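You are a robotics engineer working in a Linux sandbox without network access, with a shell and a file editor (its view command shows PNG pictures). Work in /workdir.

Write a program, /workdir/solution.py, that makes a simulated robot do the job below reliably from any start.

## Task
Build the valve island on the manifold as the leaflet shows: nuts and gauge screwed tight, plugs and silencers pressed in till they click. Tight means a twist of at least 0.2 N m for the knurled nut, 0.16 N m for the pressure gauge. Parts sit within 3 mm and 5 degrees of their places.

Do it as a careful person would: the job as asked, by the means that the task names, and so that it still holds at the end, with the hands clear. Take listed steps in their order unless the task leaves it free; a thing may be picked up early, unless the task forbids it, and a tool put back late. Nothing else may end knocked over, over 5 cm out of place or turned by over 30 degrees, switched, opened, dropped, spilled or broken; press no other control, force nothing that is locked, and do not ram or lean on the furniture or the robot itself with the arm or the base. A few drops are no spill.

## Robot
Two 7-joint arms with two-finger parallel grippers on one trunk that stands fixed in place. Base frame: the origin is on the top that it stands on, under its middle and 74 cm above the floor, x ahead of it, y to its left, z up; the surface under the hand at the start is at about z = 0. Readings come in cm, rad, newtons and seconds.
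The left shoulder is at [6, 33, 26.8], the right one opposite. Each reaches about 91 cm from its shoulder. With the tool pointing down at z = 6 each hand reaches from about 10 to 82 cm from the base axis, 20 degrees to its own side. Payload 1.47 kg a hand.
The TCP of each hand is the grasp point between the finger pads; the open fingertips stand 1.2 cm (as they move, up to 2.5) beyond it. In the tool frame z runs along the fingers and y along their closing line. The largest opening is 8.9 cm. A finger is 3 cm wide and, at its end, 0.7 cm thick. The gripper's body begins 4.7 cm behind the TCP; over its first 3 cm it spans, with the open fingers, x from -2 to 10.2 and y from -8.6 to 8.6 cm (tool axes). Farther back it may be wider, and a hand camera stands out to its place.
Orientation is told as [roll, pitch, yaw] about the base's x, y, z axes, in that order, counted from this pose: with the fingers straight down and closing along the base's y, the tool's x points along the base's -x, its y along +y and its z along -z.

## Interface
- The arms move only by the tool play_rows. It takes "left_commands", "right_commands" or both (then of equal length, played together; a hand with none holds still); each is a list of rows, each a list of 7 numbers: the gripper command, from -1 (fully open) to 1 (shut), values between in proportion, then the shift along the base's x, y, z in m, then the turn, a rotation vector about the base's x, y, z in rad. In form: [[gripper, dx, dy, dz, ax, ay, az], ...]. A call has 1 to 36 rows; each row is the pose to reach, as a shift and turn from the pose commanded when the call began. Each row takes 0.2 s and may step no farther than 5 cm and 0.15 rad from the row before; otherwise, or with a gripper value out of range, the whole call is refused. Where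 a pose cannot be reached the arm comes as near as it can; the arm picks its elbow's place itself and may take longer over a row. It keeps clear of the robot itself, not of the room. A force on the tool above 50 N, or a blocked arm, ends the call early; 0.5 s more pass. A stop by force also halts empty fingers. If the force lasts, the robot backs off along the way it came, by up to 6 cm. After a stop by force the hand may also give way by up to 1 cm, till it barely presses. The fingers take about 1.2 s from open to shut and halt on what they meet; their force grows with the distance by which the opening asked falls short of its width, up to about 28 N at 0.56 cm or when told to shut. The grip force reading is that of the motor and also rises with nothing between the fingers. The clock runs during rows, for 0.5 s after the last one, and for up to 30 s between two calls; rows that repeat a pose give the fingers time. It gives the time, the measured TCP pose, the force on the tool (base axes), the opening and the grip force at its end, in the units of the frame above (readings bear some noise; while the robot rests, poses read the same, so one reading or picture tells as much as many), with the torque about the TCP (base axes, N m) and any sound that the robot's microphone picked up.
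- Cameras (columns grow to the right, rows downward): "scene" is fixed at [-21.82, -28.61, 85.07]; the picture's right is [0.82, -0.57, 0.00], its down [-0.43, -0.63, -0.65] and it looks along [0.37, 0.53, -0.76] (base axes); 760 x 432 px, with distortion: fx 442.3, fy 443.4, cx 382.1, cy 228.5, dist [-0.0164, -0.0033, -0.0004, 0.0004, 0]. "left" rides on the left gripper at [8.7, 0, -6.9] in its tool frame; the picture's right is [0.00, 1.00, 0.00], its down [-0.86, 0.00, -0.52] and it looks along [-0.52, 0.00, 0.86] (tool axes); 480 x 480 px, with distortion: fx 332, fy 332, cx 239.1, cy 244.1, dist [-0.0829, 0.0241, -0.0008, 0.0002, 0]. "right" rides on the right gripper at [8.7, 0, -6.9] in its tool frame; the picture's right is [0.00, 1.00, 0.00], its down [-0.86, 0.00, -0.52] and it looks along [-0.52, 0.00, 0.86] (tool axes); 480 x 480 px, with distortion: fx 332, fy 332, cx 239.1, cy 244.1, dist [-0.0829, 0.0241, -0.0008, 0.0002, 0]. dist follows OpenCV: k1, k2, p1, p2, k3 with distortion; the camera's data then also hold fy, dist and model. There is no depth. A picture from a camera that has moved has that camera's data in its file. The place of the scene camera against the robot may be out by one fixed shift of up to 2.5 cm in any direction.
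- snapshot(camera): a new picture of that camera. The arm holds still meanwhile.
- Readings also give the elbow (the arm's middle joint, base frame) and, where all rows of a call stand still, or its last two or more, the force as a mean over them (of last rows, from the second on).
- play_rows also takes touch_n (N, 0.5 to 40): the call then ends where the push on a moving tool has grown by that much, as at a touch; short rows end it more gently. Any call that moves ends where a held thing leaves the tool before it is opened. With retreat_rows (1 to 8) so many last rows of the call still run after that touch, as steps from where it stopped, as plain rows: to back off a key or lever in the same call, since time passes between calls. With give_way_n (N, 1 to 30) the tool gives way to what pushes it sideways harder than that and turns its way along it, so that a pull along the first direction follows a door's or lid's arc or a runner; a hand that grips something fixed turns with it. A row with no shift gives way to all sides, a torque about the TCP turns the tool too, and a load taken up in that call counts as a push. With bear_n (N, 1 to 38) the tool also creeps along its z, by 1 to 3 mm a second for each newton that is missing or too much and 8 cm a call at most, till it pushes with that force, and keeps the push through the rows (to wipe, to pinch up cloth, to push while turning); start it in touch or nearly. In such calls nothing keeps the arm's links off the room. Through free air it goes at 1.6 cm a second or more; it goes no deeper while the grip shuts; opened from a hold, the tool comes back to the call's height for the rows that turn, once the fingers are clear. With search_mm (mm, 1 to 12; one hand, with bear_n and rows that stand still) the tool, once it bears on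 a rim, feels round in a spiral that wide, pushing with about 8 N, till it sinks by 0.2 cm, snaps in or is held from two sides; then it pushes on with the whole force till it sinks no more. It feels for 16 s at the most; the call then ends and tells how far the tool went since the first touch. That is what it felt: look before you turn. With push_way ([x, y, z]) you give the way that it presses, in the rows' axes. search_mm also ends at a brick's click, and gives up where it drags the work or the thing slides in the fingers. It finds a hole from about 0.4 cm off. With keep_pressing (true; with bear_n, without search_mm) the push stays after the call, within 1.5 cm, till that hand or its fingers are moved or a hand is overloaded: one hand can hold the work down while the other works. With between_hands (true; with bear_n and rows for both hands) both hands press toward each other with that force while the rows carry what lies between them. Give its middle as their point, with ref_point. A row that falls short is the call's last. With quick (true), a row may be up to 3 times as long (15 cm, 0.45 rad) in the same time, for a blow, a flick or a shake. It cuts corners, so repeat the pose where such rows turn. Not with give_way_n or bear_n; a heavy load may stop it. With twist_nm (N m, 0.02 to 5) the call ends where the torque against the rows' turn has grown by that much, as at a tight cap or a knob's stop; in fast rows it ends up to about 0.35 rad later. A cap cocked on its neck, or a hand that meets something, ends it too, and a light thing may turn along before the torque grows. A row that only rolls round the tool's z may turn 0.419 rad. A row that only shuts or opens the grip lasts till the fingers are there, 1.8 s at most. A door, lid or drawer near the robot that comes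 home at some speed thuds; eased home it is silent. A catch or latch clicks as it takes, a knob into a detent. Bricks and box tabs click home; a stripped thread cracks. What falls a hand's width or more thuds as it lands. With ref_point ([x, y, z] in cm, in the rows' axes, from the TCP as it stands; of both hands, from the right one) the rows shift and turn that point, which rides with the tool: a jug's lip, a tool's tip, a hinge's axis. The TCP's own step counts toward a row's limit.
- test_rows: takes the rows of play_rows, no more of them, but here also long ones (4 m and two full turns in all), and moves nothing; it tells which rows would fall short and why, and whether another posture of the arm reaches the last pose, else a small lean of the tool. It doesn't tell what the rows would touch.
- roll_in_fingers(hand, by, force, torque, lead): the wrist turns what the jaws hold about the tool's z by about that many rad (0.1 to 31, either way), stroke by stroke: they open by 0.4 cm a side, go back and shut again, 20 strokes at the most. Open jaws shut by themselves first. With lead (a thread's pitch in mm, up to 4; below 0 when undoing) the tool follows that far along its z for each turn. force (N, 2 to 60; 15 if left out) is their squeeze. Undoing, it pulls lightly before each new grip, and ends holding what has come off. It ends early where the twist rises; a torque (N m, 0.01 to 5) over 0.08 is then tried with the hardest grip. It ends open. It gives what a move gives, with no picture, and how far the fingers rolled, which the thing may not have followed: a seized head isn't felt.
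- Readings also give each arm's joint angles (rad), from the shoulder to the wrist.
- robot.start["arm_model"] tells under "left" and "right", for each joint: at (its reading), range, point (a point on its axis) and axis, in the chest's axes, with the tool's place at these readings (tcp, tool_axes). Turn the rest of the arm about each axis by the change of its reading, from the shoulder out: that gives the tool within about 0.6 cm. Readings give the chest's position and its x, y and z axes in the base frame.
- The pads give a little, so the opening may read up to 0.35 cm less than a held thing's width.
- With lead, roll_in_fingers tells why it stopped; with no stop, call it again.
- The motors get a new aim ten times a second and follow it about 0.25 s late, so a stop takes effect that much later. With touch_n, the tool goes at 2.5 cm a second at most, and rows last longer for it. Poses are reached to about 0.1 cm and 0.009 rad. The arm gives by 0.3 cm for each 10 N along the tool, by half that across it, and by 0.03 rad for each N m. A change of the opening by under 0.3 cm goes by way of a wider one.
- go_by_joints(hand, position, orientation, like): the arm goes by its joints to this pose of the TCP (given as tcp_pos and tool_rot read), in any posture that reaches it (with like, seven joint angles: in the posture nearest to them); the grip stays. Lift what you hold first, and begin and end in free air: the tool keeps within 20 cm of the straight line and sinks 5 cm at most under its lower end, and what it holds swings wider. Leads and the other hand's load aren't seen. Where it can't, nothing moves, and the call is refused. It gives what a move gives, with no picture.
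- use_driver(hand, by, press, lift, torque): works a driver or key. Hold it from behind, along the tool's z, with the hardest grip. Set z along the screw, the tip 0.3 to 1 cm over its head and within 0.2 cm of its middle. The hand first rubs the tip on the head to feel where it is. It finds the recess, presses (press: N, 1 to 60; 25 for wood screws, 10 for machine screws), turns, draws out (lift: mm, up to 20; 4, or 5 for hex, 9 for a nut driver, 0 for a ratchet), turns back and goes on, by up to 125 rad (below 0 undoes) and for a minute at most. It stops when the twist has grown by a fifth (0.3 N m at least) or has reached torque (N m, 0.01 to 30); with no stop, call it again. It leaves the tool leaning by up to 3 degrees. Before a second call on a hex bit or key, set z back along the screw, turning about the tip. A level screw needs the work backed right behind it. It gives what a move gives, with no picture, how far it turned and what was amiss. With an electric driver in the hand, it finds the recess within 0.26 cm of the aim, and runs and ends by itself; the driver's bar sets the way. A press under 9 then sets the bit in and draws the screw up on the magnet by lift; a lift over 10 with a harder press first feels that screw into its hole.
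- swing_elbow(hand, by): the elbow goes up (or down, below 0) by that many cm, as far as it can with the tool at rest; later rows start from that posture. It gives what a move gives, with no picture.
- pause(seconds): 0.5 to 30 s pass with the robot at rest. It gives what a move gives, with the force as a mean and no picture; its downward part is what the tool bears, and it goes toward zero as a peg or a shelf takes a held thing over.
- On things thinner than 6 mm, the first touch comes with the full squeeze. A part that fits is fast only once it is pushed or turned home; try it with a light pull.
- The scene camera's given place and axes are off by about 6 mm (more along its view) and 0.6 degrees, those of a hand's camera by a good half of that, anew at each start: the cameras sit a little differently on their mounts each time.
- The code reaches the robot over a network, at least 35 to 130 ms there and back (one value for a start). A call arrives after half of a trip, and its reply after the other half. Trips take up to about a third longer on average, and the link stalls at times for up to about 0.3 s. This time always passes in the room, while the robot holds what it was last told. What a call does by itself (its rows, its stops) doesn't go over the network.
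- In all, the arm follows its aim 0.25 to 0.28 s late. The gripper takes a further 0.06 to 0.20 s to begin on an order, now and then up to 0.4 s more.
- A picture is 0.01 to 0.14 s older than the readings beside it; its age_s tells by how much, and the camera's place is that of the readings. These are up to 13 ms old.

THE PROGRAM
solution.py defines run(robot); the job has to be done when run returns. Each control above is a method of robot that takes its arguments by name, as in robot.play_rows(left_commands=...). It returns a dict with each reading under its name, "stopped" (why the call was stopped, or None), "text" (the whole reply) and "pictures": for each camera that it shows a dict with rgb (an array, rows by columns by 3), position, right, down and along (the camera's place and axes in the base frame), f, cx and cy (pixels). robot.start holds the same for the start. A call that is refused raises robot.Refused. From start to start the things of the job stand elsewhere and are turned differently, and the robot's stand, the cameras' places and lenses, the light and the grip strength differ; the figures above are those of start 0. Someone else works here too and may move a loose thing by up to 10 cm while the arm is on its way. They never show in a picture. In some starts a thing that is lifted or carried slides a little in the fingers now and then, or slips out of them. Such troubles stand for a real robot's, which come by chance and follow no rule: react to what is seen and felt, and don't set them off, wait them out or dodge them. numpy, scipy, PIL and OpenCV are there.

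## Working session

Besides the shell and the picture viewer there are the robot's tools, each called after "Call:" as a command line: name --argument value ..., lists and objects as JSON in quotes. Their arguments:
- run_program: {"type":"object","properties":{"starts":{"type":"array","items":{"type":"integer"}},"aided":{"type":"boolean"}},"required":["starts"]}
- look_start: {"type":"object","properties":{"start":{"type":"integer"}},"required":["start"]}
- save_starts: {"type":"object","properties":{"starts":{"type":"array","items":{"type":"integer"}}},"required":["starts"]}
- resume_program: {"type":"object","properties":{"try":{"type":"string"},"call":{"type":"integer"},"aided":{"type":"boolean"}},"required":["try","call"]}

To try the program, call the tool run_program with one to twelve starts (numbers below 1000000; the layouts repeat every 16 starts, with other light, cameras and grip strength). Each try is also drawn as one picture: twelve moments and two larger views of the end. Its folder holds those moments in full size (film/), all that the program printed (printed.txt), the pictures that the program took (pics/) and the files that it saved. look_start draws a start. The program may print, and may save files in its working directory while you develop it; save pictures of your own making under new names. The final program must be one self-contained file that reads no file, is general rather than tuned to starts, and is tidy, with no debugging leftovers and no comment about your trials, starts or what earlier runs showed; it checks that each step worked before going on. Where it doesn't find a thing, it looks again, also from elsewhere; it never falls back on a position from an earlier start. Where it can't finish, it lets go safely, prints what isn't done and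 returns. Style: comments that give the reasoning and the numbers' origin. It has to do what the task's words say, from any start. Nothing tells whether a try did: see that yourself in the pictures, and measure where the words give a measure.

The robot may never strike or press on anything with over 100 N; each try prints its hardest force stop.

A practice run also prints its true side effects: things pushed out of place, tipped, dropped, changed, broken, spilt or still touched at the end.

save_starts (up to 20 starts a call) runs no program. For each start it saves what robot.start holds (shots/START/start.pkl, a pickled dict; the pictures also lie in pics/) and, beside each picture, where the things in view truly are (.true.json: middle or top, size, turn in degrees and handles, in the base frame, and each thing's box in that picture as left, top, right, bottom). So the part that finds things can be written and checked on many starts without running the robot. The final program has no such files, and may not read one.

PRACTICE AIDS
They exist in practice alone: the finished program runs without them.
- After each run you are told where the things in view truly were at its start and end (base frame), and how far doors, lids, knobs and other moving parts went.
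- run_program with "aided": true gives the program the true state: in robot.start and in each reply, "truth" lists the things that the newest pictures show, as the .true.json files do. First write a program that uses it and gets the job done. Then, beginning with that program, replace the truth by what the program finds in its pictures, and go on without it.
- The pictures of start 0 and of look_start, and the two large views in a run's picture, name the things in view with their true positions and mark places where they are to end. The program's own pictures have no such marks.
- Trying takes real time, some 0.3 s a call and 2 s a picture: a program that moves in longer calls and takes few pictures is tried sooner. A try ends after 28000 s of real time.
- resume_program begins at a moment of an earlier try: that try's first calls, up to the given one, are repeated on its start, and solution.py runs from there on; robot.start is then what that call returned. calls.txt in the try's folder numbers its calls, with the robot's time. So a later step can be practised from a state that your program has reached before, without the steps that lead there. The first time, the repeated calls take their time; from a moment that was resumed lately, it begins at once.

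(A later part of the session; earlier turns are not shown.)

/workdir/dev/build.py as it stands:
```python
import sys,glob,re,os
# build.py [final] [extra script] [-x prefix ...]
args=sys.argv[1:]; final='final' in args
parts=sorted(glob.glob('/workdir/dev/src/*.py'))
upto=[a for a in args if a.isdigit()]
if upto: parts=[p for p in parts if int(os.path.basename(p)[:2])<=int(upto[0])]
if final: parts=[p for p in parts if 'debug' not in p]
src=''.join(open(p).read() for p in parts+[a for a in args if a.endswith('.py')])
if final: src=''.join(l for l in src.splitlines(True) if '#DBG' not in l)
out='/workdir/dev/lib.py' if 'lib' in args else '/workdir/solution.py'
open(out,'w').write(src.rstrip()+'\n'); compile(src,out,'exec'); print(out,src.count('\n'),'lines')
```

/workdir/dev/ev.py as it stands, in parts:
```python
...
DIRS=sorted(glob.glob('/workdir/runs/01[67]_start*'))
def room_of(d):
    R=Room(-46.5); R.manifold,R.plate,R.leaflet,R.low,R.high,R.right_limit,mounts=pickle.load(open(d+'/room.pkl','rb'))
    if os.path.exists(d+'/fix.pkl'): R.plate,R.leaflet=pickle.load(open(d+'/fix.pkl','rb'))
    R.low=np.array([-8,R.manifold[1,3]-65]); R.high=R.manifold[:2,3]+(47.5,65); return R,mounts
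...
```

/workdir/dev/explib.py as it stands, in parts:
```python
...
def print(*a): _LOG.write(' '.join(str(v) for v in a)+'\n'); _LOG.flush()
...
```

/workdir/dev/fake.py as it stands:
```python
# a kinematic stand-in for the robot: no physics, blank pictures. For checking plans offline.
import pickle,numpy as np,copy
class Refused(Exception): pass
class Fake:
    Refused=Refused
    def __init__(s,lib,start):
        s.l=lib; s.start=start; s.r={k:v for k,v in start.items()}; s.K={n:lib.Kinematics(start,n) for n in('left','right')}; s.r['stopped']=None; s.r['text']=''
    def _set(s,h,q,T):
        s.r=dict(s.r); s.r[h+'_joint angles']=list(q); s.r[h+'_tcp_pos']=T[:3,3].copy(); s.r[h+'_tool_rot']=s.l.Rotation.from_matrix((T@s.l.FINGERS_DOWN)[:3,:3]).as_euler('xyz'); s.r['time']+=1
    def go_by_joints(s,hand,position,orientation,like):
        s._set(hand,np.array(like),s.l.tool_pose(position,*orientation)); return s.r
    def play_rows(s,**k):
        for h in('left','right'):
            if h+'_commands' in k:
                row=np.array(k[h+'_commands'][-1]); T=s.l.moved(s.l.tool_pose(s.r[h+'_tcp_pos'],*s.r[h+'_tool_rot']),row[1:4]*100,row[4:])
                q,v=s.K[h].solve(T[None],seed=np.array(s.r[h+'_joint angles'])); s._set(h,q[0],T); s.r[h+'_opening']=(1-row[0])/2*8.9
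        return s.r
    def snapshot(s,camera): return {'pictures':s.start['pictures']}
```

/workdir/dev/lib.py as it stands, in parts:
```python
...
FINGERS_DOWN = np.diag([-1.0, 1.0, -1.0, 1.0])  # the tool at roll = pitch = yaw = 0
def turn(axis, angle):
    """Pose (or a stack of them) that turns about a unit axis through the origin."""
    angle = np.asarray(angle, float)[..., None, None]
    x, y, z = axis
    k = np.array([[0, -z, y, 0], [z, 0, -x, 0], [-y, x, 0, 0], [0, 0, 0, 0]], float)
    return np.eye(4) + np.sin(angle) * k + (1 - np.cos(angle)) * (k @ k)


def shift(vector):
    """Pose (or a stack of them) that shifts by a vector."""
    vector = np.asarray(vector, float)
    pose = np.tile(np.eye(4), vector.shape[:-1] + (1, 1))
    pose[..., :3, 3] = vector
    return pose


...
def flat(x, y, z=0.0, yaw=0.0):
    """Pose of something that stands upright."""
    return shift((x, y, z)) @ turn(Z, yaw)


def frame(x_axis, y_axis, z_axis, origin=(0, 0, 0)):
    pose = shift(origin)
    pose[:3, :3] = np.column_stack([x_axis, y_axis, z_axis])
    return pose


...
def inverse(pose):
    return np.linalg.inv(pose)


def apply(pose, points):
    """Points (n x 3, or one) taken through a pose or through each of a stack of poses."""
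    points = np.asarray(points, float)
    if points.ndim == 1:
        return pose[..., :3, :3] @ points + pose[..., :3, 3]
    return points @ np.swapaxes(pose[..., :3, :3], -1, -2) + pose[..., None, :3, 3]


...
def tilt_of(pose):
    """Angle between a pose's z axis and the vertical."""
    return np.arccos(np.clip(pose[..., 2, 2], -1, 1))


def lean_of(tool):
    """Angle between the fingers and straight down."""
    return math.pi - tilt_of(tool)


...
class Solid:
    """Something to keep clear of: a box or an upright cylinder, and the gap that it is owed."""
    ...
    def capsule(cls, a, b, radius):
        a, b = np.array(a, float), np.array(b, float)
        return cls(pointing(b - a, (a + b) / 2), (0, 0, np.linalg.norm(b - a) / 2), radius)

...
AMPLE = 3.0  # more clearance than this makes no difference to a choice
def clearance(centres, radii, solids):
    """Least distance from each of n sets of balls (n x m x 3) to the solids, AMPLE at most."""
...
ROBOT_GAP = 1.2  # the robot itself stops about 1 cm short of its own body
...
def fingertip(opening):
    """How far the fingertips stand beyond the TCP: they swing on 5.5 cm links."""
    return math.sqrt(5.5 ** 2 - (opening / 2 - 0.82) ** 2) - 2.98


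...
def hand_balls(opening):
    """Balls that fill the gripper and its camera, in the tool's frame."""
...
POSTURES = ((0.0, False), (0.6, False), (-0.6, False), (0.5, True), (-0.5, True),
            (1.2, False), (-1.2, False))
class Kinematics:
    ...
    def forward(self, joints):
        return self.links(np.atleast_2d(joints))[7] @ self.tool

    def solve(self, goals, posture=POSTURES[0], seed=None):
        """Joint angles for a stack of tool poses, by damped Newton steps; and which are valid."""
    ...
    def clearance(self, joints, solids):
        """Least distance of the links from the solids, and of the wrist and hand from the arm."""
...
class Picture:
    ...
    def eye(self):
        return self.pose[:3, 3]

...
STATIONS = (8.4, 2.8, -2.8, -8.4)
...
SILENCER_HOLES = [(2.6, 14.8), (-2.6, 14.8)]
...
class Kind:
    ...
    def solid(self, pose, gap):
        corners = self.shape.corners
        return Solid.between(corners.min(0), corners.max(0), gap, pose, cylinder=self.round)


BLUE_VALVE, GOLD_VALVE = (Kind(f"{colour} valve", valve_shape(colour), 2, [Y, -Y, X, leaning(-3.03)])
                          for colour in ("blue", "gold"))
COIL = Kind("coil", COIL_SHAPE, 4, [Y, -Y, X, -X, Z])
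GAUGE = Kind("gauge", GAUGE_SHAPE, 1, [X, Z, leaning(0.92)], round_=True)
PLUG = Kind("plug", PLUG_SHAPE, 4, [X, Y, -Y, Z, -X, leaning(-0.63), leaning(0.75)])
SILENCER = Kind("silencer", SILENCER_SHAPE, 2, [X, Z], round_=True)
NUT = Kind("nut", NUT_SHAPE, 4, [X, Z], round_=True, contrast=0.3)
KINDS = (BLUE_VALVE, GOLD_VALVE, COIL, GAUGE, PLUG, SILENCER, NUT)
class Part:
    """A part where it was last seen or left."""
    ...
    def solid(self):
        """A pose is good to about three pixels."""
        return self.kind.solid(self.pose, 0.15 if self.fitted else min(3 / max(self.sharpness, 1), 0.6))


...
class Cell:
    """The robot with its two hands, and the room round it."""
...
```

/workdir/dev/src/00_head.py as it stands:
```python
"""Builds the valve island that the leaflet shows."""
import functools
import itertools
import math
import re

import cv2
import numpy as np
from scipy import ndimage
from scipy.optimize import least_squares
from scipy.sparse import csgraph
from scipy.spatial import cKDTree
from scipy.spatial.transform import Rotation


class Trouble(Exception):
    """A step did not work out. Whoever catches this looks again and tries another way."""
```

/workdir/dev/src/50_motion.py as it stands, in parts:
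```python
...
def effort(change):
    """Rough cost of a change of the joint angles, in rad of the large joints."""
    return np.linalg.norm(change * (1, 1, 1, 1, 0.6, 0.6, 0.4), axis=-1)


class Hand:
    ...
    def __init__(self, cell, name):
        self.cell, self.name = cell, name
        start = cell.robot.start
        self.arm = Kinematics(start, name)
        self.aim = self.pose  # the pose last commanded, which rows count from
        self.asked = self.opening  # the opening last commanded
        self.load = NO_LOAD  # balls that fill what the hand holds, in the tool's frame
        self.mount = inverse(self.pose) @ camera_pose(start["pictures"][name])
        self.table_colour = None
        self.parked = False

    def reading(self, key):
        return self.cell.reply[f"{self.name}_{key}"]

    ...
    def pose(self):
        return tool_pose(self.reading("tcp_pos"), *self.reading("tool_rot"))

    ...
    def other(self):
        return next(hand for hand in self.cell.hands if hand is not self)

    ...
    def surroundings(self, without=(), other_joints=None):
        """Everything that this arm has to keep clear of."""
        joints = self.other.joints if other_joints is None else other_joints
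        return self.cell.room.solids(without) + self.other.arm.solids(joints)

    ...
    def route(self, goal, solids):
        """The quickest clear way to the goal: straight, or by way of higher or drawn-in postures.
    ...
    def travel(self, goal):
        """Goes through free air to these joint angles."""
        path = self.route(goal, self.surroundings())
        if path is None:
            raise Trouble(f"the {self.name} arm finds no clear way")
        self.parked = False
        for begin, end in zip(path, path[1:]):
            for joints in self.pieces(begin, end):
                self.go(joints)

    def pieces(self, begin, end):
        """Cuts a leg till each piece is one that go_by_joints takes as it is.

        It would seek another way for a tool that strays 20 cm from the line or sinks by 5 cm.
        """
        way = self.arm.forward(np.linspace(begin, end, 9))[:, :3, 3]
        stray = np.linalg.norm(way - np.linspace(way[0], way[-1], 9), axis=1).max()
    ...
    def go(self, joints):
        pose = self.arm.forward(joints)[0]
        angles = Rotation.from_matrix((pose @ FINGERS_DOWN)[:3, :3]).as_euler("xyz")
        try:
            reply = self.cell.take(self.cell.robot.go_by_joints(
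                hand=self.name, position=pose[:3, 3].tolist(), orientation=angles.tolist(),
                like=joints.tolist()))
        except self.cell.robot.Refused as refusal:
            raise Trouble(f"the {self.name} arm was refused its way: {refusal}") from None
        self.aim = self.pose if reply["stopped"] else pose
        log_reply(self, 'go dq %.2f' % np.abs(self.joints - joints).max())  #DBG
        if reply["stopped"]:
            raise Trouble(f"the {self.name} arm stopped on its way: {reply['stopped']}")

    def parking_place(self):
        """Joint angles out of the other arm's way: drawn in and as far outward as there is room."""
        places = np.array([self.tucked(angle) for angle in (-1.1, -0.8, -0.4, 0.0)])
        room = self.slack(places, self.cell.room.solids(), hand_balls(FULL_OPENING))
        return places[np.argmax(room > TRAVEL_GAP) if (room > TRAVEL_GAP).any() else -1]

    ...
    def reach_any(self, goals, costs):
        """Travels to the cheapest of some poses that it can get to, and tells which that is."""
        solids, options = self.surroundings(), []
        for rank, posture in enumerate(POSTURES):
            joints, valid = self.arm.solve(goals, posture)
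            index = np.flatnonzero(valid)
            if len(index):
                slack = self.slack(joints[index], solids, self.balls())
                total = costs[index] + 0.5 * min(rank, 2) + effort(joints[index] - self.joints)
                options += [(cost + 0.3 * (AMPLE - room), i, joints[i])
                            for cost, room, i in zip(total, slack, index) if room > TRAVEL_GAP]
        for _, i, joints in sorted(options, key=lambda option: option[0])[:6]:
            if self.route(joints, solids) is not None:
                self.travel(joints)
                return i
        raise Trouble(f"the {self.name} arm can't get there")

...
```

```bash
cd /workdir; cut -c1-250 runs/012_start10/log.txt | head -70; echo; cut -c1-220 runs/013_start10/log.txt | head -90
```

```text
 t 521.9 r [18.41, 19.01, 25.84] [0.003, -0.002, -1.572] F [-0.7, 1.1, 0.8] T [0.01, 0.0, -0.01] op 8.87 gf 0.0  
go t 524.1 r [14.64, 0.01, 25.88] [0.002, -0.247, 3.136] F [0.1, -0.4, 0.2] T [0.01, 0.01, 0.01] op 8.87 gf 0.1  
go t 525.8 r [10.39, -10.59, 25.21] [-0.005, -0.304, 2.243] F [0.2, -0.1, 0.3] T [0.01, 0.01, -0.02] op 8.87 gf 0.1  
go t 527.5 r [17.81, -12.17, 44.19] [-0.004, -0.598, 2.546] F [0.0, -0.1, -0.2] T [0.01, -0.05, 0.0] op 8.87 gf 0.1  
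go t 529.6 r [4.89, -0.0, 27.79] [0.003, 0.206, -3.14] F [-0.4, 0.3, 0.5] T [-0.02, -0.01, 0.01] op 8.87 gf 0.0  
go t 531.5 r [5.41, -12.31, 23.26] [0.002, -0.347, 1.838] F [0.6, -1.2, 0.4] T [-0.02, -0.02, 0.02] op 8.87 gf 0.1  
go t 534.4 r [30.05, -3.93, 26.04] [0.001, -0.002, 3.136] F [0.0, -0.2, 0.0] T [0.03, 0.02, 0.02] op 8.87 gf 0.1  
 t 535.4 r [29.99, -3.92, 26.05] [0.001, 0.0, 3.136] F [0.3, -1.3, -0.8] T [0.0, 0.02, -0.02] op 8.87 gf 0.0  
mast yaw3.1 g-1 [20, 0, 3.3] (-0.5, 0, 0) {'stopped': None, 'right hand would fall short': "row 28, 29, 30, 31, 32, 33, 34 (row 28: the arm would meet the robot's body; short by 0.6 cm and 0.0 rad; no clear posture reaches the last pose from here)"} 
mast yaw3.1 g-1 [20, 0, 12] (-0.5, 0, 0) {'stopped': None, 'right hand would fall short': "row 33, 34 (row 33: the arm would meet the robot's body; short by 0.8 cm and 0.0 rad; no clear posture reaches the last pose from here; it does with the tool t
mast yaw3.1 g-1 [20, 0, 24] (-0.5, 0, 0) {'stopped': None, 'every row is in reach': ''} every row is in reach
 t 537.3 r [29.99, -3.92, 26.05] [0.002, 0.0, -3.14] F [-0.3, 0.8, -0.3] T [0.0, 0.0, -0.01] op 4.41 gf 0.1  
mast yaw3.1 g0 [20, 0, 3.3] (-0.5, 0, 0) {'stopped': None, 'right hand would fall short': "row 28, 29, 30, 31, 32, 33, 34 (row 28: the arm would meet the robot's body; short by 0.6 cm and 0.0 rad; no clear posture reaches the last pose from here)"} r
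mast yaw3.1 g0 [20, 0, 12] (-0.5, 0, 0) {'stopped': None, 'right hand would fall short': "row 33, 34 (row 33: the arm would meet the robot's body; short by 0.8 cm and 0.0 rad; no clear posture reaches the last pose from here; it does with the tool tu
mast yaw3.1 g0 [20, 0, 24] (-0.5, 0, 0) {'stopped': None, 'every row is in reach': ''} every row is in reach
side yaw3.1 [5, -18, 3.3] (0, 0.5, 0) {'stopped': None, 'right hand would fall short': 'row 1, 2, 3, 4, 5, 24, 25, 26, 27, 28, 29, 30, 31, 32, 33, 34 (row 1: joint 2, 4 at its end (1 is at the shoulder); short by 3.8 cm and 0.0 rad; no clear posture 
own yaw3.1 [28, -33, 3.3] (-0.6, 0, 0) {'stopped': None, 'right hand would fall short': 'row 10, 11, 12, 13, 14, 15, 16, 17, 18, 19, 20, 21, 22, 23, 24, 25, 26, 27, 28, 29, 30, 31, 32, 33, 34 (row 10: joint 4 at its end (1 is at the shoulder); short 
other yaw3.1 [14, 15, 3.3] (-0.2, 0.5, 0) {'stopped': None, 'right hand would fall short': 'row 8, 9, 10, 11, 12, 13, 14, 15, 16, 17, 18, 19, 20, 21, 22, 23, 24, 25, 26, 27, 28, 29, 30, 31, 32, 33, 34 (row 8: the arm would meet the other arm; short b
arm yaw3.1 [34, 5, 30] (0, 0.7, 0) {'stopped': None, 'right hand would fall short': 'row 33, 34 (row 33: the arm is stretched; short by 0.6 cm and 0.0 rad; no clear posture reaches the last pose from here; it does with the tool turned by [0.262, 0.0,
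go t 540.2 r [30.03, -3.95, 26.02] [-0.002, 0.0, 1.567] F [0.4, 0.2, 0.1] T [0.02, 0.03, -0.01] op 4.41 gf 0.1  
 t 541.9 r [30.03, -3.95, 26.01] [-0.002, 0.0, 1.567] F [-0.1, 0.1, 0.0] T [0.02, 0.02, 0.0] op 8.89 gf 0.0  
mast yaw1.6 g-1 [20, 0, 3.3] (-0.5, 0, 0) {'stopped': None, 'right hand would fall short': "row 19, 20, 21, 22, 23, 24, 25, 26, 27, 28, 29, 30, 31, 32, 33, 34 (row 19: the arm would meet the robot's body; short by 0.6 cm and 0.0 rad; no clear posture
mast yaw1.6 g-1 [20, 0, 12] (-0.5, 0, 0) {'stopped': None, 'right hand would fall short': "row 25, 26, 27, 28, 29, 30, 31, 32, 33, 34 (row 25: the arm would meet the robot's body; short by 0.4 cm and 0.0 rad; no clear posture reaches the last pose fr
mast yaw1.6 g-1 [20, 0, 24] (-0.5, 0, 0) {'stopped': None, 'right hand would fall short': "row 32, 33, 34 (row 32: the arm would meet the robot's body; short by 0.7 cm and 0.0 rad; no clear posture reaches the last pose from here; it does with the to
 t 543.8 r [30.03, -3.95, 26.01] [-0.002, 0.0, 1.567] F [-0.1, -0.6, 0.6] T [0.0, 0.0, 0.01] op 4.44 gf 0.0  
mast yaw1.6 g0 [20, 0, 3.3] (-0.5, 0, 0) {'stopped': None, 'right hand would fall short': "row 21, 22, 23, 24, 25, 26, 27, 28, 29, 30, 31, 32, 33, 34 (row 21: the arm would meet the robot's body; short by 0.5 cm and 0.0 rad; no clear posture reaches 
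mast yaw1.6 g0 [20, 0, 12] (-0.5, 0, 0) {'stopped': None, 'right hand would fall short': "row 28, 29, 30, 31, 32, 33, 34 (row 28: the arm would meet the robot's body; short by 0.8 cm and 0.0 rad; no clear posture reaches the last pose from here)"} ri
mast yaw1.6 g0 [20, 0, 24] (-0.5, 0, 0) {'stopped': None, 'right hand would fall short': "row 34 (row 34: the arm would meet the robot's body; short by 0.7 cm and 0.0 rad; no clear posture reaches the last pose from here; it does with the tool turned
side yaw1.6 [5, -18, 3.3] (0, 0.5, 0) {'stopped': None, 'right hand would fall short': "row 1, 2, 3, 4, 5, 6, 7, 8, 9, 10, 11, 12, 13, 14, 15, 16, 17, 25, 26, 27, 28, 29, 30, 31, 32, 33, 34 (row 1: the arm would meet the robot's body; short by 8.7 cm
own yaw1.6 [28, -33, 3.3] (-0.6, 0, 0) {'stopped': None, 'right hand would fall short': 'row 10, 11, 12, 13, 14, 15, 16, 17, 18, 19, 20, 21, 22, 23, 24, 25, 26, 27, 28, 29, 30, 31, 32, 33, 34 (row 10: joint 4 at its end (1 is at the shoulder); short 
other yaw1.6 [14, 15, 3.3] (-0.2, 0.5, 0) {'stopped': None, 'right hand would fall short': 'row 8, 9, 10, 11, 12, 13, 14, 15, 16, 17, 18, 19, 20, 21, 22, 23, 24, 25, 26, 27, 28, 29, 30, 31, 32, 33, 34 (row 8: the arm would meet the other arm; short b
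arm yaw1.6 [34, 5, 30] (0, 0.7, 0) {'stopped': None, 'right hand would fall short': 'row 33, 34 (row 33: the arm is stretched; short by 0.6 cm and 0.0 rad; no clear posture reaches the last pose from here; it does with the tool turned by [0.262, 0.0,
go t 550.2 r [30.01, -4.02, 26.0] [0.002, 0.0, -0.002] F [-0.2, 0.4, 0.0] T [0.02, 0.03, 0.0] op 4.44 gf 0.0  
 t 552.0 r [30.01, -4.02, 26.0] [0.002, 0.0, -0.002] F [0.1, 0.3, 0.3] T [0.02, 0.04, 0.01] op 8.85 gf 0.1  
mast yaw0.0 g-1 [26, 0, 3.3] (-0.5, 0, 0) {'stopped': None, 'right hand would fall short': "row 30, 31, 32, 33, 34 (row 30: the arm would meet the robot's body; short by 0.8 cm and 0.0 rad; no clear posture reaches the last pose from here; it does wi
mast yaw0.0 g-1 [26, 0, 12] (-0.5, 0, 0) {'stopped': None, 'right hand would fall short': "row 34 (row 34: the arm would meet the robot's body; short by 0.5 cm and 0.0 rad; no clear posture reaches the last pose from here; it does with the tool turne
mast yaw0.0 g-1 [26, 0, 24] (-0.5, 0, 0) {'stopped': None, 'every row is in reach': ''} every row is in reach
 t 554.0 r [30.02, -4.02, 26.0] [0.002, 0.0, -0.002] F [-0.1, 0.6, 0.6] T [-0.05, -0.01, 0.01] op 4.45 gf 0.1  
mast yaw0.0 g0 [26, 0, 3.3] (-0.5, 0, 0) {'stopped': None, 'right hand would fall short': "row 30, 31, 32, 33, 34 (row 30: the arm would meet the robot's body; short by 0.8 cm and 0.0 rad; no clear posture reaches the last pose from here; it does wit
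mast yaw0.0 g0 [26, 0, 12] (-0.5, 0, 0) {'stopped': None, 'right hand would fall short': "row 34 (row 34: the arm would meet the robot's body; short by 0.5 cm and 0.0 rad; no clear posture reaches the last pose from here; it does with the tool turned
mast yaw0.0 g0 [26, 0, 24] (-0.5, 0, 0) {'stopped': None, 'every row is in reach': ''} every row is in reach
side yaw0.0 [5, -18, 3.3] (0, 0.5, 0) {'stopped': None, 'right hand would fall short': 'row 1, 2, 3, 4, 5, 24, 25, 26, 27, 28, 29, 30, 31, 32, 33, 34 (row 1: joint 2, 4 at its end (1 is at the shoulder); short by 3.8 cm and 0.0 rad; no clear posture 
own yaw0.0 [28, -33, 3.3] (-0.6, 0, 0) {'stopped': None, 'right hand would fall short': "row 8, 9, 10, 11, 12, 13, 14, 15, 16, 17, 18, 19, 20, 21, 22, 23, 24, 25, 26, 27, 28, 29, 30, 31, 32, 33, 34 (row 8: the arm would meet the robot's body; short b
other yaw0.0 [14, 15, 3.3] (-0.2, 0.5, 0) {'stopped': None, 'right hand would fall short': 'row 8, 9, 10, 11, 12, 13, 14, 15, 16, 17, 18, 19, 20, 21, 22, 23, 24, 25, 26, 27, 28, 29, 30, 31, 32, 33, 34 (row 8: the arm would meet the other arm; short b
arm yaw0.0 [34, 5, 30] (0, 0.7, 0) {'stopped': None, 'right hand would fall short': 'row 33, 34 (row 33: the arm is stretched; short by 0.6 cm and 0.0 rad; no clear posture reaches the last pose from here; it does with the tool turned by [0.262, 0.0,

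 t 521.9 r [18.41, 19.01, 25.84] [0.003, -0.002, -1.572] F [-0.7, 1.1, 0.8] T [0.01, 0.0, -0.01] op 8.87 gf 0.0  
grip t 524.0 r [18.42, 19.01, 25.82] [0.003, -0.002, -1.572] F [-0.4, 1.1, -0.1] T [0.01, 0.01, 0.01] op 0.02 gf 14.9  
go t 526.3 r [23.42, 6.77, 19.99] [-0.003, -0.002, 3.14] F [-0.5, 0.1, 0.3] T [-0.01, -0.01, 0.01] op 0.02 gf 14.9  
 t 527.9 r [23.38, 6.74, 13.71] [-0.002, -0.002, -3.14] F [0.5, -0.6, -0.1] T [-0.01, -0.02, -0.02] op 0.02 gf 14.8  
TOP nut t 529.6 r [23.41, 6.79, 12.66] [-0.002, -0.002, -3.14] F [-0.8, 0.1, 1.1] T [-0.04, 0.0, 0.02] op 0.02 gf 15.1 stopped in row 6 (right hand): the force on the tool changed by as much as was asked; the commanded p
 t 531.0 r [23.31, 6.85, 20.6] [-0.003, -0.002, -3.14] F [-0.3, 0.2, 0.4] T [-0.01, -0.01, 0.01] op 0.02 gf 14.7  
grip t 532.0 r [23.32, 6.85, 20.57] [-0.002, -0.002, -3.14] F [-0.4, -0.1, 0.3] T [0.01, 0.0, 0.01] op 0.02 gf 15.2  
go t 533.4 r [20.99, -11.01, 20.03] [-0.004, 0.002, 3.138] F [0.2, -0.5, -0.2] T [-0.01, 0.02, 0.0] op 0.02 gf 15.1  
 t 535.4 r [20.96, -11.05, 9.18] [-0.002, -0.002, 3.138] F [-0.1, 0.3, 0.3] T [0.02, 0.0, 0.0] op 0.02 gf 14.9  
TOP gauge t 537.2 r [20.9, -11.02, 8.04] [-0.002, -0.002, 3.138] F [-0.7, -0.4, 1.5] T [-0.03, -0.01, -0.01] op 0.02 gf 17.1 stopped in row 6 (right hand): the force on the tool changed by as much as was asked; the comma
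 t 538.6 r [21.07, -10.96, 15.88] [-0.002, 0.0, 3.138] F [-0.6, -0.3, 0.7] T [-0.01, 0.01, 0.0] op 0.02 gf 14.5  
grip t 540.2 r [21.08, -10.95, 15.9] [-0.002, -0.002, 3.138] F [-0.2, -0.4, 0.4] T [0.03, -0.01, -0.03] op 3.8 gf 0.2  
go t 542.4 r [23.38, 6.73, 20.01] [-0.002, 0.0, -2.438] F [0.8, 0.4, 0.5] T [0.0, 0.01, 0.0] op 3.8 gf 0.2  
 t 544.7 r [23.4, 6.88, 12.53] [-0.002, 0.0, -2.44] F [-0.2, 0.0, -0.1] T [0.0, 0.01, 0.0] op 3.8 gf 0.0  
 t 545.6 r [23.37, 6.89, 11.55] [-0.002, 0.0, -2.44] F [-0.2, 0.4, 0.0] T [0.02, 0.03, 0.0] op 3.8 gf 0.0  
grip t 547.0 r [23.41, 6.83, 11.58] [0.0, 0.0, -2.442] F [1.5, -2.4, 0.8] T [-0.07, 0.02, -0.02] op 2.57 gf 22.9  
NUT t 548.2 r [23.45, 6.87, 11.58] [0.003, 0.0, -2.489] F [1.0, -1.9, 0.3] T [-0.01, 0.01, 0.05] op 2.54 gf 23.2  
     [1.117, 0.052, 0.042, 2.33, -0.005, 0.761, 0.51]
NUT t 549.3 r [23.4, 6.83, 11.58] [0.004, 0.002, -2.541] F [2.6, -0.3, 0.1] T [0.0, -0.06, 0.08] op 2.54 gf 22.6  
     [1.119, 0.051, 0.042, 2.334, -0.009, 0.759, 0.565]
NUT t 550.5 r [23.37, 6.81, 11.58] [0.004, 0.0, -2.588] F [0.0, -0.9, 0.3] T [0.08, 0.1, -0.05] op 2.53 gf 22.7  
     [1.119, 0.049, 0.042, 2.335, -0.007, 0.759, 0.613]
NUT t 551.7 r [23.42, 6.84, 11.58] [0.002, 0.0, -2.639] F [0.2, 0.7, 0.6] T [0.03, 0.03, -0.02] op 2.53 gf 23.3  
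     [1.119, 0.051, 0.042, 2.332, -0.005, 0.761, 0.661]
NUT t 552.8 r [23.46, 6.85, 11.58] [0.002, 0.002, -2.697] F [0.4, -0.1, 2.3] T [0.03, 0.0, -0.05] op 2.5 gf 23.5  
     [1.119, 0.051, 0.04, 2.332, -0.007, 0.759, 0.719]
NUT t 554.0 r [23.41, 6.83, 11.57] [0.0, 0.003, -2.74] F [1.8, -0.6, 3.6] T [0.07, 0.01, -0.11] op 2.44 gf 22.9  
     [1.119, 0.049, 0.04, 2.337, -0.005, 0.756, 0.763]
NUT t 555.2 r [23.38, 6.81, 11.57] [0.0, 0.002, -2.782] F [0.4, 1.6, 1.1] T [-0.08, 0.04, 0.11] op 2.39 gf 23.3  
     [1.119, 0.047, 0.04, 2.337, -0.005, 0.756, 0.803]
NUT t 556.3 r [23.39, 6.82, 11.57] [0.0, 0.001, -2.831] F [0.5, -0.4, 1.2] T [-0.03, -0.06, 0.35] op 2.43 gf 23.2  
     [1.119, 0.049, 0.04, 2.337, -0.005, 0.756, 0.853]
NUT t 557.5 r [23.4, 6.82, 11.57] [0.002, 0.003, -2.877] F [0.4, -1.1, 3.0] T [0.11, -0.03, 0.3] op 2.43 gf 22.2  
     [1.119, 0.049, 0.04, 2.335, -0.007, 0.756, 0.901]
NUT t 558.7 r [23.41, 6.83, 11.56] [0.002, 0.003, -2.932] F [0.3, -0.7, 3.2] T [0.01, -0.04, 0.25] op 2.46 gf 22.6  
     [1.121, 0.049, 0.04, 2.335, -0.009, 0.756, 0.958]
NUT t 559.8 r [23.38, 6.82, 11.56] [0.002, 0.003, -2.983] F [-0.3, 0.2, -0.5] T [-0.03, 0.03, 0.22] op 2.46 gf 23.0  
     [1.121, 0.049, 0.04, 2.335, -0.009, 0.756, 1.007]
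NUT t 561.1 r [23.37, 6.82, 11.55] [0.002, 0.003, -3.03] F [-0.2, 1.6, -0.1] T [0.06, -0.02, 0.25] op 2.54 gf 22.8  
     [1.121, 0.049, 0.04, 2.337, -0.007, 0.756, 1.054]
NUT t 562.3 r [23.37, 6.82, 11.55] [0.0, 0.004, -3.084] F [-0.9, -2.3, 1.9] T [-0.02, 0.08, 0.2] op 2.58 gf 23.0  
     [1.121, 0.049, 0.04, 2.337, -0.007, 0.756, 1.108]
NUT t 563.4 r [23.36, 6.82, 11.55] [0.0, 0.004, -3.134] F [0.2, 0.2, -0.8] T [-0.1, 0.04, 0.21] op 2.58 gf 22.9  
     [1.121, 0.049, 0.04, 2.337, -0.007, 0.756, 1.159]
NUT t 564.6 r [23.36, 6.82, 11.55] [0.0, 0.004, 3.1] F [-0.6, -0.3, 1.1] T [-0.09, 0.03, 0.21] op 2.6 gf 22.3  
     [1.121, 0.049, 0.04, 2.337, -0.007, 0.756, 1.208]
NUT t 565.8 r [23.36, 6.82, 11.55] [0.0, 0.003, 3.049] F [-0.3, 1.1, 0.1] T [-0.05, 0.01, 0.08] op 2.6 gf 23.4  
     [1.122, 0.049, 0.04, 2.337, -0.007, 0.756, 1.258]
NUT t 566.9 r [23.4, 6.82, 11.54] [0.002, 0.003, 2.995] F [-0.4, -0.7, -0.6] T [0.11, 0.04, 0.04] op 2.6 gf 22.8  
     [1.121, 0.051, 0.038, 2.334, -0.007, 0.757, 1.312]
NUT t 568.1 r [23.4, 6.82, 11.54] [0.002, 0.004, 2.944] F [0.1, -0.5, 0.7] T [-0.14, 0.02, 0.06] op 2.6 gf 23.2  
     [1.122, 0.051, 0.038, 2.334, -0.007, 0.757, 1.363]
NUT t 569.3 r [23.4, 6.82, 11.54] [0.002, 0.003, 2.895] F [0.8, -0.8, -0.3] T [0.05, -0.05, 0.08] op 2.54 gf 22.7  
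     [1.122, 0.051, 0.038, 2.334, -0.007, 0.757, 1.41]
NUT t 570.4 r [23.4, 6.82, 11.54] [0.002, 0.003, 2.843] F [0.7, 0.2, 0.2] T [0.02, 0.03, 0.03] op 2.54 gf 23.0  
     [1.122, 0.051, 0.038, 2.335, -0.007, 0.757, 1.463]
NUT t 571.6 r [23.4, 6.82, 11.54] [0.0, 0.002, 2.792] F [-0.7, 0.1, 1.1] T [-0.08, 0.01, -0.03] op 2.5 gf 22.8  
     [1.122, 0.051, 0.038, 2.335, -0.007, 0.757, 1.515]
NUT t 572.8 r [23.4, 6.82, 11.54] [0.0, 0.002, 2.746] F [0.1, -0.6, 0.5] T [0.02, -0.01, -0.07] op 2.5 gf 22.6  
     [1.122, 0.051, 0.037, 2.335, -0.005, 0.756, 1.56]
grip t 574.1 r [23.4, 6.82, 11.53] [0.0, 0.002, 2.746] F [0.2, 0.2, 0.4] T [-0.01, -0.01, 0.0] op 3.8 gf 0.1  
 t 575.7 r [23.38, 6.85, 23.6] [0.0, 0.002, 2.746] F [0.4, 0.1, -0.3] T [0.01, -0.01, 0.01] op 3.8 gf 0.1  
grip t 577.1 r [23.39, 6.84, 23.58] [0.0, 0.002, 2.746] F [-0.5, -0.8, -0.1] T [-0.02, -0.01, 0.0] op 5.4 gf 0.1  
go t 578.5 r [20.99, -11.01, 19.99] [-0.005, -0.002, 2.267] F [0.4, 0.8, -1.1] T [0.03, 0.01, 0.03] op 5.4 gf 0.0  
 t 580.7 r [21.03, -10.99, 6.6] [0.002, 0.0, 2.271] F [0.6, 0.1, 0.6] T [0.0, -0.01, 0.04] op 5.4 gf 0.1  
 t 581.6 r [20.96, -10.99, 5.63] [0.0, 0.0, 2.271] F [0.1, -0.1, 0.1] T [0.02, -0.02, 0.01] op 5.4 gf 0.1  
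grip t 583.5 r [21.0, -10.96, 5.67] [-0.001, -0.002, 2.269] F [0.2, 3.1, -0.1] T [0.05, 0.02, 0.01] op 4.18 gf 23.1  
GAUGE t 584.7 r [21.0, -10.96, 5.66] [-0.002, -0.002, 2.23] F [-0.5, 3.5, 0.0] T [-0.03, 0.04, 0.31] op 4.18 gf 22.7  
     [0.892, -0.339, 0.099, 2.958, 0.07, 0.52, 1.836]
GAUGE t 585.9 r [21.0, -10.96, 5.66] [0.0, -0.002, 2.183] F [-1.1, 3.0, 0.0] T [-0.02, 0.0, 0.33] op 4.18 gf 23.3  
     [0.883, -0.339, 0.108, 2.958, 0.077, 0.52, 1.876]
GAUGE t 587.0 r [20.99, -10.95, 5.66] [-0.002, -0.003, 2.136] F [0.7, 0.2, 0.1] T [0.05, -0.06, 0.46] op 4.18 gf 22.5  
     [0.874, -0.339, 0.12, 2.958, 0.084, 0.52, 1.92]
GAUGE t 588.2 r [21.02, -11.01, 5.65] [0.0, -0.004, 2.08] F [0.6, -0.4, 0.5] T [0.03, -0.02, 0.38] op 4.12 gf 21.8  
     [0.864, -0.34, 0.131, 2.958, 0.093, 0.52, 1.967]
GAUGE t 589.4 r [21.01, -10.98, 5.65] [0.0, -0.004, 2.039] F [-0.3, 0.4, -0.4] T [0.03, 0.02, 0.45] op 4.12 gf 21.5  
     [0.857, -0.34, 0.141, 2.958, 0.099, 0.522, 2.007]
GAUGE t 590.5 r [21.02, -11.0, 5.65] [0.0, -0.003, 1.991] F [-0.5, 2.2, 0.5] T [0.01, 0.02, 0.55] op 4.12 gf 22.0  
     [0.846, -0.34, 0.15, 2.958, 0.106, 0.52, 2.047]
GAUGE t 591.7 r [21.02, -11.01, 5.65] [-0.002, -0.002, 1.941] F [0.6, -0.8, 0.3] T [-0.01, -0.02, 0.67] op 4.17 gf 22.3  
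     [0.873, -0.34, 0.12, 2.96, 0.084, 0.52, 2.114]
GAUGE t 592.9 r [21.02, -11.0, 5.65] [-0.002, -0.002, 1.889] F [-0.5, -0.3, 0.3] T [-0.06, 0.02, 0.6] op 4.17 gf 22.8  
     [0.862, -0.34, 0.133, 2.958, 0.091, 0.52, 2.162]
GAUGE t 594.0 r [21.0, -10.96, 5.64] [-0.002, -0.002, 1.838] F [0.4, 0.5, -0.8] T [-0.03, -0.01, 0.55] op 4.23 gf 22.6  
     [0.853, -0.34, 0.145, 2.958, 0.098, 0.52, 2.21]
GAUGE t 595.2 r [21.0, -10.96, 5.64] [-0.002, -0.002, 1.786] F [2.5, 1.3, -0.5] T [-0.02, 0.01, 0.47] op 4.16 gf 23.0  
     [0.845, -0.34, 0.157, 2.958, 0.106, 0.518, 2.257]
GAUGE t 596.4 r [21.01, -10.97, 5.64] [0.0, -0.002, 1.736] F [1.0, -0.6, 0.0] T [-0.01, 0.0, 0.44] op 4.16 gf 23.0  
     [0.834, -0.34, 0.168, 2.958, 0.113, 0.52, 2.3]
GAUGE t 597.5 r [21.0, -10.92, 5.64] [-0.002, -0.002, 1.682] F [0.6, 0.2, -0.5] T [-0.01, 0.01, 0.37] op 4.11 gf 22.8  
```

```bash
cd /workdir/dev; cat > src/70_grasps.py <<'E'
# --------------------------------------------------------------------------------------
# Choosing a hand, a grasp and the arm's posture. Costs are in points: a plain grasp from
# above in the open has about 1, and one that is only just possible about 10.
# --------------------------------------------------------------------------------------
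class Faces:
    """Two opposite sides of a part that the pads can hold, and the patch that both offer."""

    def __init__(self, middle, axis, width, patch, cost=0.0, best=0.0):
        self.pose = shift(middle) @ {"x": turn(Z, math.pi / 2), "y": np.eye(4),
                                     "z": turn(X, math.pi / 2)}[axis]
        self.width, self.half, self.cost = width, np.array(patch) / 2, cost
        self.best = best * X  # where on the patch the grip does most good


# Long parts are held between their middle and their hole. The other pairs of faces serve to
# right a part that lies on its side.
VALVE_FACES = [Faces((0, 0, 1.49), "y", 2.56, (8.36, 2.98), best=1.0),
               Faces((-2.7, 0, 1.49), "z", 2.98, (2.4, 2.56), cost=1)]
FACES = {
    BLUE_VALVE: VALVE_FACES, GOLD_VALVE: VALVE_FACES,
    COIL: [Faces((0, 0, 1.38), "y", 2.79, (7.58, 2.75), best=0.9),
           Faces((0, 0, 1.38), "z", 2.75, (7.58, 2.79), cost=1)],
    PLUG: [Faces((0, 0, 1.98), "y", 2.2, (2.4, 2.39)),
           Faces((-0.535, 0, 2.0), "x", 3.47, (1.2, 1.2), cost=2),
           Faces((0, 0, 1.585), "z", 3.17, (0.75, 1.15), cost=2)],
    NUT: [Faces((0, 0, 1.05), "y", 2.5, (0, 1.1))],
    SILENCER: [Faces((0, 0, 2.8), "y", 1.6, (0, 2.8))],
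    GAUGE: [Faces((0, 0, 2.9), "y", 4.2, (0, 1.7))],
}


def plane_grid(half, counts):
    x, z = np.meshgrid(*(np.linspace(-h, h, n) for h, n in zip(half, counts)))
    return np.column_stack([x.ravel(), np.zeros(x.size), z.ravel()])


class Grasps:
    """Ways of holding a part: the tool's poses in its frame, with their faces and costs.

    Grasps of one group differ only in where the pads lie, not in how the tool is turned.
    """

    def __init__(self, tools, faces, costs, groups):
        self.tools, self.faces = np.array(tools), np.array(faces)
        self.costs, self.groups = np.array(costs, float), np.array(groups)
        self.widths = np.array([pair.width for pair in faces])


@functools.lru_cache(maxsize=None)
def grasps_for(kind):
    """Grasps from all round each pair of faces, rated by how much of them the pads cover."""
    rows, groups, body = [], itertools.count(), kind.solid(np.eye(4), 0.3)
    for faces in FACES[kind]:
        patch = plane_grid(faces.half, (25, 15))
        tips = plane_grid(faces.half + (0.9, 0.2), (11 if faces.half[0] else 7, 13))
        most = min(1.0, 2.7 / max(2 * faces.half[0], 0.1))
        balls = hand_balls(faces.width + 1.2)
        palm = balls[balls[:, 2] < -2]
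        for angle, side in itertools.product(np.arange(24) * math.pi / 12, (0, math.pi)):
            tool = turn(Y, angle) @ FINGERS_DOWN @ turn(Z, side)
            across, _, along = np.moveaxis((patch - tips[:, None]) @ tool[:3, :3], -1, 0)
            covered = (np.abs(across) < 1.35) & (along < 0) & (along > -3.2)
            share = np.minimum(covered.mean(1) / most, 1)
            weights = covered / np.maximum(covered.sum(1, keepdims=True), 1)
            costs = (faces.cost + 2.5 * (1 - share) + 0.5 * np.abs((weights * across).sum(1))
                     + 0.25 * np.linalg.norm(weights @ patch - faces.best, axis=1))
            tools = faces.pose @ shift(tips) @ tool @ shift(-fingertip(faces.width) * Z)
            good = (share > 0.28) & (clearance(apply(tools, palm[:, :3]), palm[:, 3], [body]) > 0)
            group = next(groups)
            rows += [(tools[i], faces, costs[i], group) for i in np.flatnonzero(good)]
    return Grasps(*zip(*rows))


def same_poses(kind, pose):
    """The poses that a part may be taken to have: a round one can be held at any spin."""
    count = 1 if not kind.round else 16 if abs(pose[2, 2]) > 0.99 else 2
    return pose @ turn(Z, np.arange(count) * math.tau / count)


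@functools.lru_cache(maxsize=None)
def body_balls(kind):
    """Balls that fill a part, in its own frame."""
    low, high = kind.shape.corners.min(0), kind.shape.corners.max(0)
    counts = np.ceil((high - low) / 1.8).astype(int)
    cell = (high - low) / counts
    centres = low + (np.indices(counts).reshape(3, -1).T + 0.5) * cell
    return np.column_stack([centres, np.full(len(centres), 0.4 * np.linalg.norm(cell))])


# The arms' columns do not move, whatever the joints do.
COLUMNS = [Solid.capsule((6, y, 0), (6, y, 26.7), 5.2 + ROBOT_GAP) for y in (-33, 33)]

# A way of getting at a part: its pose, the tool's poses from the part out to where it hovers,
# the joint angles there, and how far the fingers stand open.
Access = collections.namedtuple("Access", "cost place way joints opening")


class Site:
    """Where a part is taken or left: the poses that it may have there, and the hand's way out,
    which rises straight up and then draws back along the fingers."""

    def __init__(self, places, rise, back, margins=(0.8, 0.5), lean_cost=0.5):
        self.places, self.rise, self.back = places, rise, back
        self.margins = margins  # by how much the fingers stand wider than the part, best first
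        self.lean_cost = lean_cost

    def ways(self, tools):
        risen = shift(self.rise * Z) @ tools
        return np.array([tools, risen, risen @ shift(-self.back / 2 * Z), risen @ shift(-self.back * Z)])

    def hand_costs(self, grasps, solids, most_lean, worth_trying=True):
        """Cost and opening for each grasp at each place, as far as the hand alone goes."""
        leans = np.arccos(np.clip(-grasps.tools[:, :3, 2] @ self.places[:, 2, :3].T, -1, 1))
        level = np.abs(grasps.tools[:, :3, 1] @ self.places[:, 2, :3].T) < 0.1
        costs, openings = np.full(leans.shape, np.inf), np.zeros(leans.shape)
        for width, (rank, margin) in itertools.product(set(grasps.widths), enumerate(self.margins)):
            wanted = (worth_trying & (grasps.widths == width))[:, None]
            index, place = np.nonzero(wanted & level & (leans < most_lean) & np.isinf(costs))
            ways = self.ways(self.places[place] @ grasps.tools[index])
            slack = way_slack(ways, width, width + margin, solids)
            index, place, slack = (values[slack > 0.06] for values in (index, place, slack))
            lean = leans[index, place]
            costs[index, place] = (0.7 * rank + 1.2 * np.maximum(0.5 - slack, 0)
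                                   + 2 * lean ** 2 + self.lean_cost * (lean > 0.1))
            openings[index, place] = width + margin
        return costs, openings

    def accesses(self, hand, kind, grasps, chosen, hand_costs, solids):
        """The hand's best access for each of the chosen grasps that has one."""
        row, place = np.nonzero(np.isfinite(hand_costs[0][chosen]))
        index = chosen[row]
        ways = self.ways(self.places[place] @ grasps.tools[index])
        costs, joints = arm_costs(hand, ways)
        costs += hand_costs[0][index, place]
        found, load = {}, body_balls(kind)
        for i in np.argsort(costs)[:np.isfinite(costs).sum()]:
            if index[i] not in found:
                carried = apply(ways[2:, i] @ inverse(grasps.tools[index[i]]), load[:, :3])
                if clearance(carried, load[:, 3], solids).min() > 0:
                    found[index[i]] = Access(costs[i], self.places[place[i]], ways[:, i], joints[i],
                                             hand_costs[1][index[i], place[i]])
        return found


def way_slack(ways, width, opening, solids):
    """Least clearance of the hand along each of some ways, shut on a width or open."""
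    balls = np.vstack([hand_balls(width), hand_balls(opening)])
    tips = balls[:, 2] > fingertip(opening) - 0.5
    slack = np.full(ways.shape[1], AMPLE)
    # Most ways fail at the fingertips, so those are tried first.
    for tools, some in [(ways[0], balls[tips])] + [(tools, hand_balls(opening)) for tools in ways]:
        alive = np.flatnonzero(slack > 0)
        if len(alive):
            slack[alive] = np.minimum(slack[alive], clearance(
                apply(tools[alive], some[:, :3]), some[:, 3], solids + COLUMNS))
    return slack


def strain(joints):
    """Cost of a posture. The robot swings the elbow once the last joint is beyond 1.7 rad; the
    arm is soft when stretched and near itself when folded; a straight wrist has to whirl."""
    elbow, wrist, roll = joints[..., 3], np.abs(joints[..., 5]), np.abs(joints[..., 6])
    return (1.5 * np.maximum(roll - 1.7, 0) + 4 * np.maximum(1.2 - elbow, 0)
            + 12 * np.maximum(elbow - 2.97, 0) + 10 * np.maximum(0.35 - wrist, 0))


def arm_costs(hand, ways, postures=POSTURES):
    """Cost of the arm's best posture for each of some ways, and its joint angles at their ends."""
    solids = hand.surroundings(other_joints=hand.other.parking_place())
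    costs, ends = np.full(ways.shape[1], np.inf), np.zeros((ways.shape[1], 7))
    for posture in postures:
        base = 2 * abs(posture[0]) + 1.5 * posture[1]
        index = np.flatnonzero(costs > base)
        joints, worst = None, np.zeros(len(index))
        for tools in ways:
            if not len(index):
                break
            last = joints
            joints, valid = hand.arm.solve(tools[index], posture, seed=last)
            if last is not None:
                valid &= np.abs(joints - last).max(1) < 0.9
            index, joints, worst = index[valid], joints[valid], worst[valid]
            if len(index):
                slack = hand.arm.clearance(joints, solids)
                worst = np.maximum(worst, strain(joints) + 0.5 * (AMPLE - slack))
                index, joints, worst = (values[slack > 0.3] for values in (index, joints, worst))
        if len(index):
            total = base + worst + 0.25 * effort(joints - hand.joints) + hand.reluctance(joints)
            better = total < costs[index]
            costs[index[better]], ends[index[better]] = total[better], joints[better]
    return costs, ends


# A hand with its access to each of one or two sites, by the same grasp.
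Plan = collections.namedtuple("Plan", "cost hand faces accesses")
NO_PLAN = Plan(np.inf, None, None, None)


def plan_grasp(hands, kind, grasps, sites, solids):
    """The best hand and grasp that serve at all these sites. Leaning ones are slow to go
    through, so they are only tried where no plain one does well."""
    best = NO_PLAN
    for most_lean, enough in ((0.1, 3.5), (0.6, 5.0), (1.6, np.inf)):
        totals, rated = grasps.costs, []
        for site in sites:
            rated.append(site.hand_costs(grasps, solids, most_lean, totals < best.cost))
            totals = totals + rated[-1][0].min(1)
        # Of each group the best one, and another that keeps its distance from it.
        chosen = []
        for group in np.unique(grasps.groups[totals < best.cost]):
            members = np.flatnonzero((grasps.groups == group) & (totals < best.cost))
            members = members[np.argsort(totals[members])]
            apart = np.linalg.norm(grasps.tools[members, :3, 3] - grasps.tools[members[0], :3, 3], axis=1)
            chosen += [members[0], *members[apart > 2.0][:1]]
        for hand in hands:
            left, found = np.array(chosen, int), []
            for site, costs in zip(sites, rated):
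                found.append(site.accesses(hand, kind, grasps, left, costs, solids))
                left = np.array(list(found[-1]), int)
            for index in left:
                accesses = [by_grasp[index] for by_grasp in found]
                cost = grasps.costs[index] + sum(access.cost for access in accesses)
                if cost < best.cost:
                    best = Plan(cost, hand, grasps.faces[index], accesses)
        if best.cost < enough:
            break
    return best


E
sed -i 's/^import functools/import collections\nimport functools/' src/00_head.py
python - <<'E'
import re
p='/workdir/dev/src/50_motion.py'; s=open(p).read()
s=s.replace("""        self.parked = False

    def reading""","""        self.parked = False
        self.shunned = []  # joint angles that the arm failed to get to

    def reading""")
s=s.replace('''        path = self.route(goal, self.surroundings())
        if path is None:
            raise Trouble(f"the {self.name} arm finds no clear way")
        self.parked = False
        for begin, end in zip(path, path[1:]):
            for joints in self.pieces(begin, end):
                self.go(joints)
''','''        path = self.route(goal, self.surroundings())
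        self.shunned.append(goal)
        if path is None:
            raise Trouble(f"the {self.name} arm finds no clear way")
        self.parked = False
        for begin, end in zip(path, path[1:]):
            for joints in self.pieces(begin, end):
                self.go(joints)
        self.shunned.pop()

    def reluctance(self, joints):
        """Extra cost for joint angles near those that the arm has failed to get to."""
        return sum(5.0 * (effort(joints - failed) < 0.25) for failed in self.shunned)
''')
s=s.replace('''            raise Trouble(f"the {self.name} arm stopped on its way: {reply['stopped']}")
''','''            raise Trouble(f"the {self.name} arm stopped on its way: {reply['stopped']}")
        if np.abs(self.joints - joints).max() > 0.8:
            raise Trouble(f"the {self.name} arm took another posture than the one asked")
''')
s=s.replace("total = costs[index] + 0.5 * min(rank, 2) + effort(joints[index] - self.joints)","""total = (costs[index] + 0.5 * min(rank, 2) + effort(joints[index] - self.joints)
                         + self.reluctance(joints[index]))""")
open(p,'w').write(s)
E
python build.py lib
cat > l4.py <<'E'
from ev import *
from fake import Fake
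def setup(d):
    st=pickle.load(open(d+'/start.pkl','rb')); F=Fake(lib,st); c=Cell(F); R,m=room_of(d); c.room=R
    for h in c.hands: h.mount=m[h.name]
    for h in c.hands:
        q=h.parking_place(); F._set(h.name,q,h.arm.forward(q)[0]); c.reply=F.r; h.aim=h.pose; h.parked=True
    R.parts=[Part(KINDS[k],T,max(s,15)) for k,T,s in pickle.load(open(d+'/parts.pkl','rb'))]
    return c,R
if __name__=='__main__':
  for k in KINDS:
    t=time.time(); g=grasps_for(k); print(k.name,len(g.costs),'%.2f'%(time.time()-t),g.costs.min())
  SE=[(k,flat(0,y,2.8),7.0) for k,y in zip((BLUE_VALVE,GOLD_VALVE,GOLD_VALVE,BLUE_VALVE),STATIONS)]+[(COIL,flat(.2,y,5.8),4.0) for y in STATIONS]+[(NUT,flat(2.4,y,8.6),1.2) for y in STATIONS]+[(PLUG,flat(-2.2,y,7.82),.78) for y in STATIONS]+[(SILENCER,flat(x,y,1.42),1.38) for x,y in SILENCER_HOLES]+[(GAUGE,flat(0,-15,1.7),1.1)]
  for d in DIRS[int(sys.argv[1]):int(sys.argv[2])]:
    c,R=setup(d); out=[]; t0=time.time()
    for kind,T,depth in SE:
        T=R.manifold@T; best=(NO_PLAN,None); cand=[p for p in R.parts if p.kind is kind and not p.fitted]
        for p in cand:
            P=plan_grasp(c.hands,kind,grasps_for(kind),[Site(same_poses(kind,p.pose),1.2,7,(1.2,.6)),Site(same_poses(kind,T),depth+.6,4)],R.solids([p]))
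            if P.cost<best[0].cost: best=(P,p)
            if P.cost<3.5: break
        P,p=best
        if p is None:
            if cand: p=cand[0]; out.append('NONE %s %s t%.0f'%(kind.name,p.middle,math.degrees(tilt_of(p.pose))))
            else: p=Part(kind,T); R.parts.append(p)
        else:
            a,b=P.accesses
            if P.cost>5: out.append('%s %s t%.0f %s cost %.1f (%.1f %.1f) w%.1f leans %.0f %.0f q3 %.1f %.1f J6 %.1f %.1f J7 %.1f %.1f'%(kind.name,p.middle,math.degrees(tilt_of(p.pose)),P.hand.name[0],P.cost,a.cost,b.cost,P.faces.width,math.degrees(lean_of(a.way[0])),math.degrees(lean_of(b.way[0])),a.joints[2],b.joints[2],a.joints[5],b.joints[5],a.joints[6],b.joints[6]))
        p.pose=T; p.fitted=True
    print(d[-2:],R.manifold[:2,3],'%.0fs'%(time.time()-t0)); print('\n'.join('    '+o for o in out),flush=True)
E
export OMP_NUM_THREADS=1 OPENBLAS_NUM_THREADS=1; python l4.py 0 3
```

```text
/workdir/dev/lib.py 1805 lines
blue valve 6530 0.19 0.16072222222222243
gold valve 6530 0.21 0.16072222222222243
coil 7824 0.20 0.01662500000000026
gauge 2694 0.05 1.6263032587282567e-18
plug 11210 0.22 5.737796213037717e-17
silencer 2524 0.05 4.332795443851883e-17
nut 2574 0.05 3.4523546230398687e-17
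28 [ 26. -11.] 8s
    coil [ 6.37 15.86  1.38] t0 r cost 7.4 (1.9 4.2) w2.8 leans 15 15 q3 0.0 -0.5 J6 0.7 -0.9 J7 -1.4 -1.7
    plug [ 42.19 -50.89   1.1 ] t90 r cost 11.0 (1.1 6.6) w3.5 leans 15 75 q3 0.0 0.0 J6 1.1 1.6 J7 0.0 -2.9
29 [30.99 24.02] 10s
    coil [19.35 30.3   1.38] t0 l cost 6.6 (4.5 0.9) w2.8 leans 0 0 q3 0.5 0.0 J6 -0.8 1.0 J7 0.8 0.6
30 [31.   23.99] 11s
    blue valve [20.25 29.54  1.7 ] t0 r cost 5.1 (2.2 1.1) w2.6 leans 15 15 q3 0.0 0.0 J6 1.3 0.9 J7 -2.0 1.4
    coil [ 6.54 46.71  1.38] t0 l cost 5.8 (1.5 2.9) w2.8 leans 30 30 q3 0.0 0.0 J6 1.3 0.7 J7 0.1 -1.9
    plug [21.09 23.69  1.59] t0 l cost 5.9 (3.0 1.5) w2.2 leans 30 30 q3 0.0 0.0 J6 1.2 1.4 J7 -0.6 0.2
    NONE plug [45.22  4.75  1.1 ] t90
```

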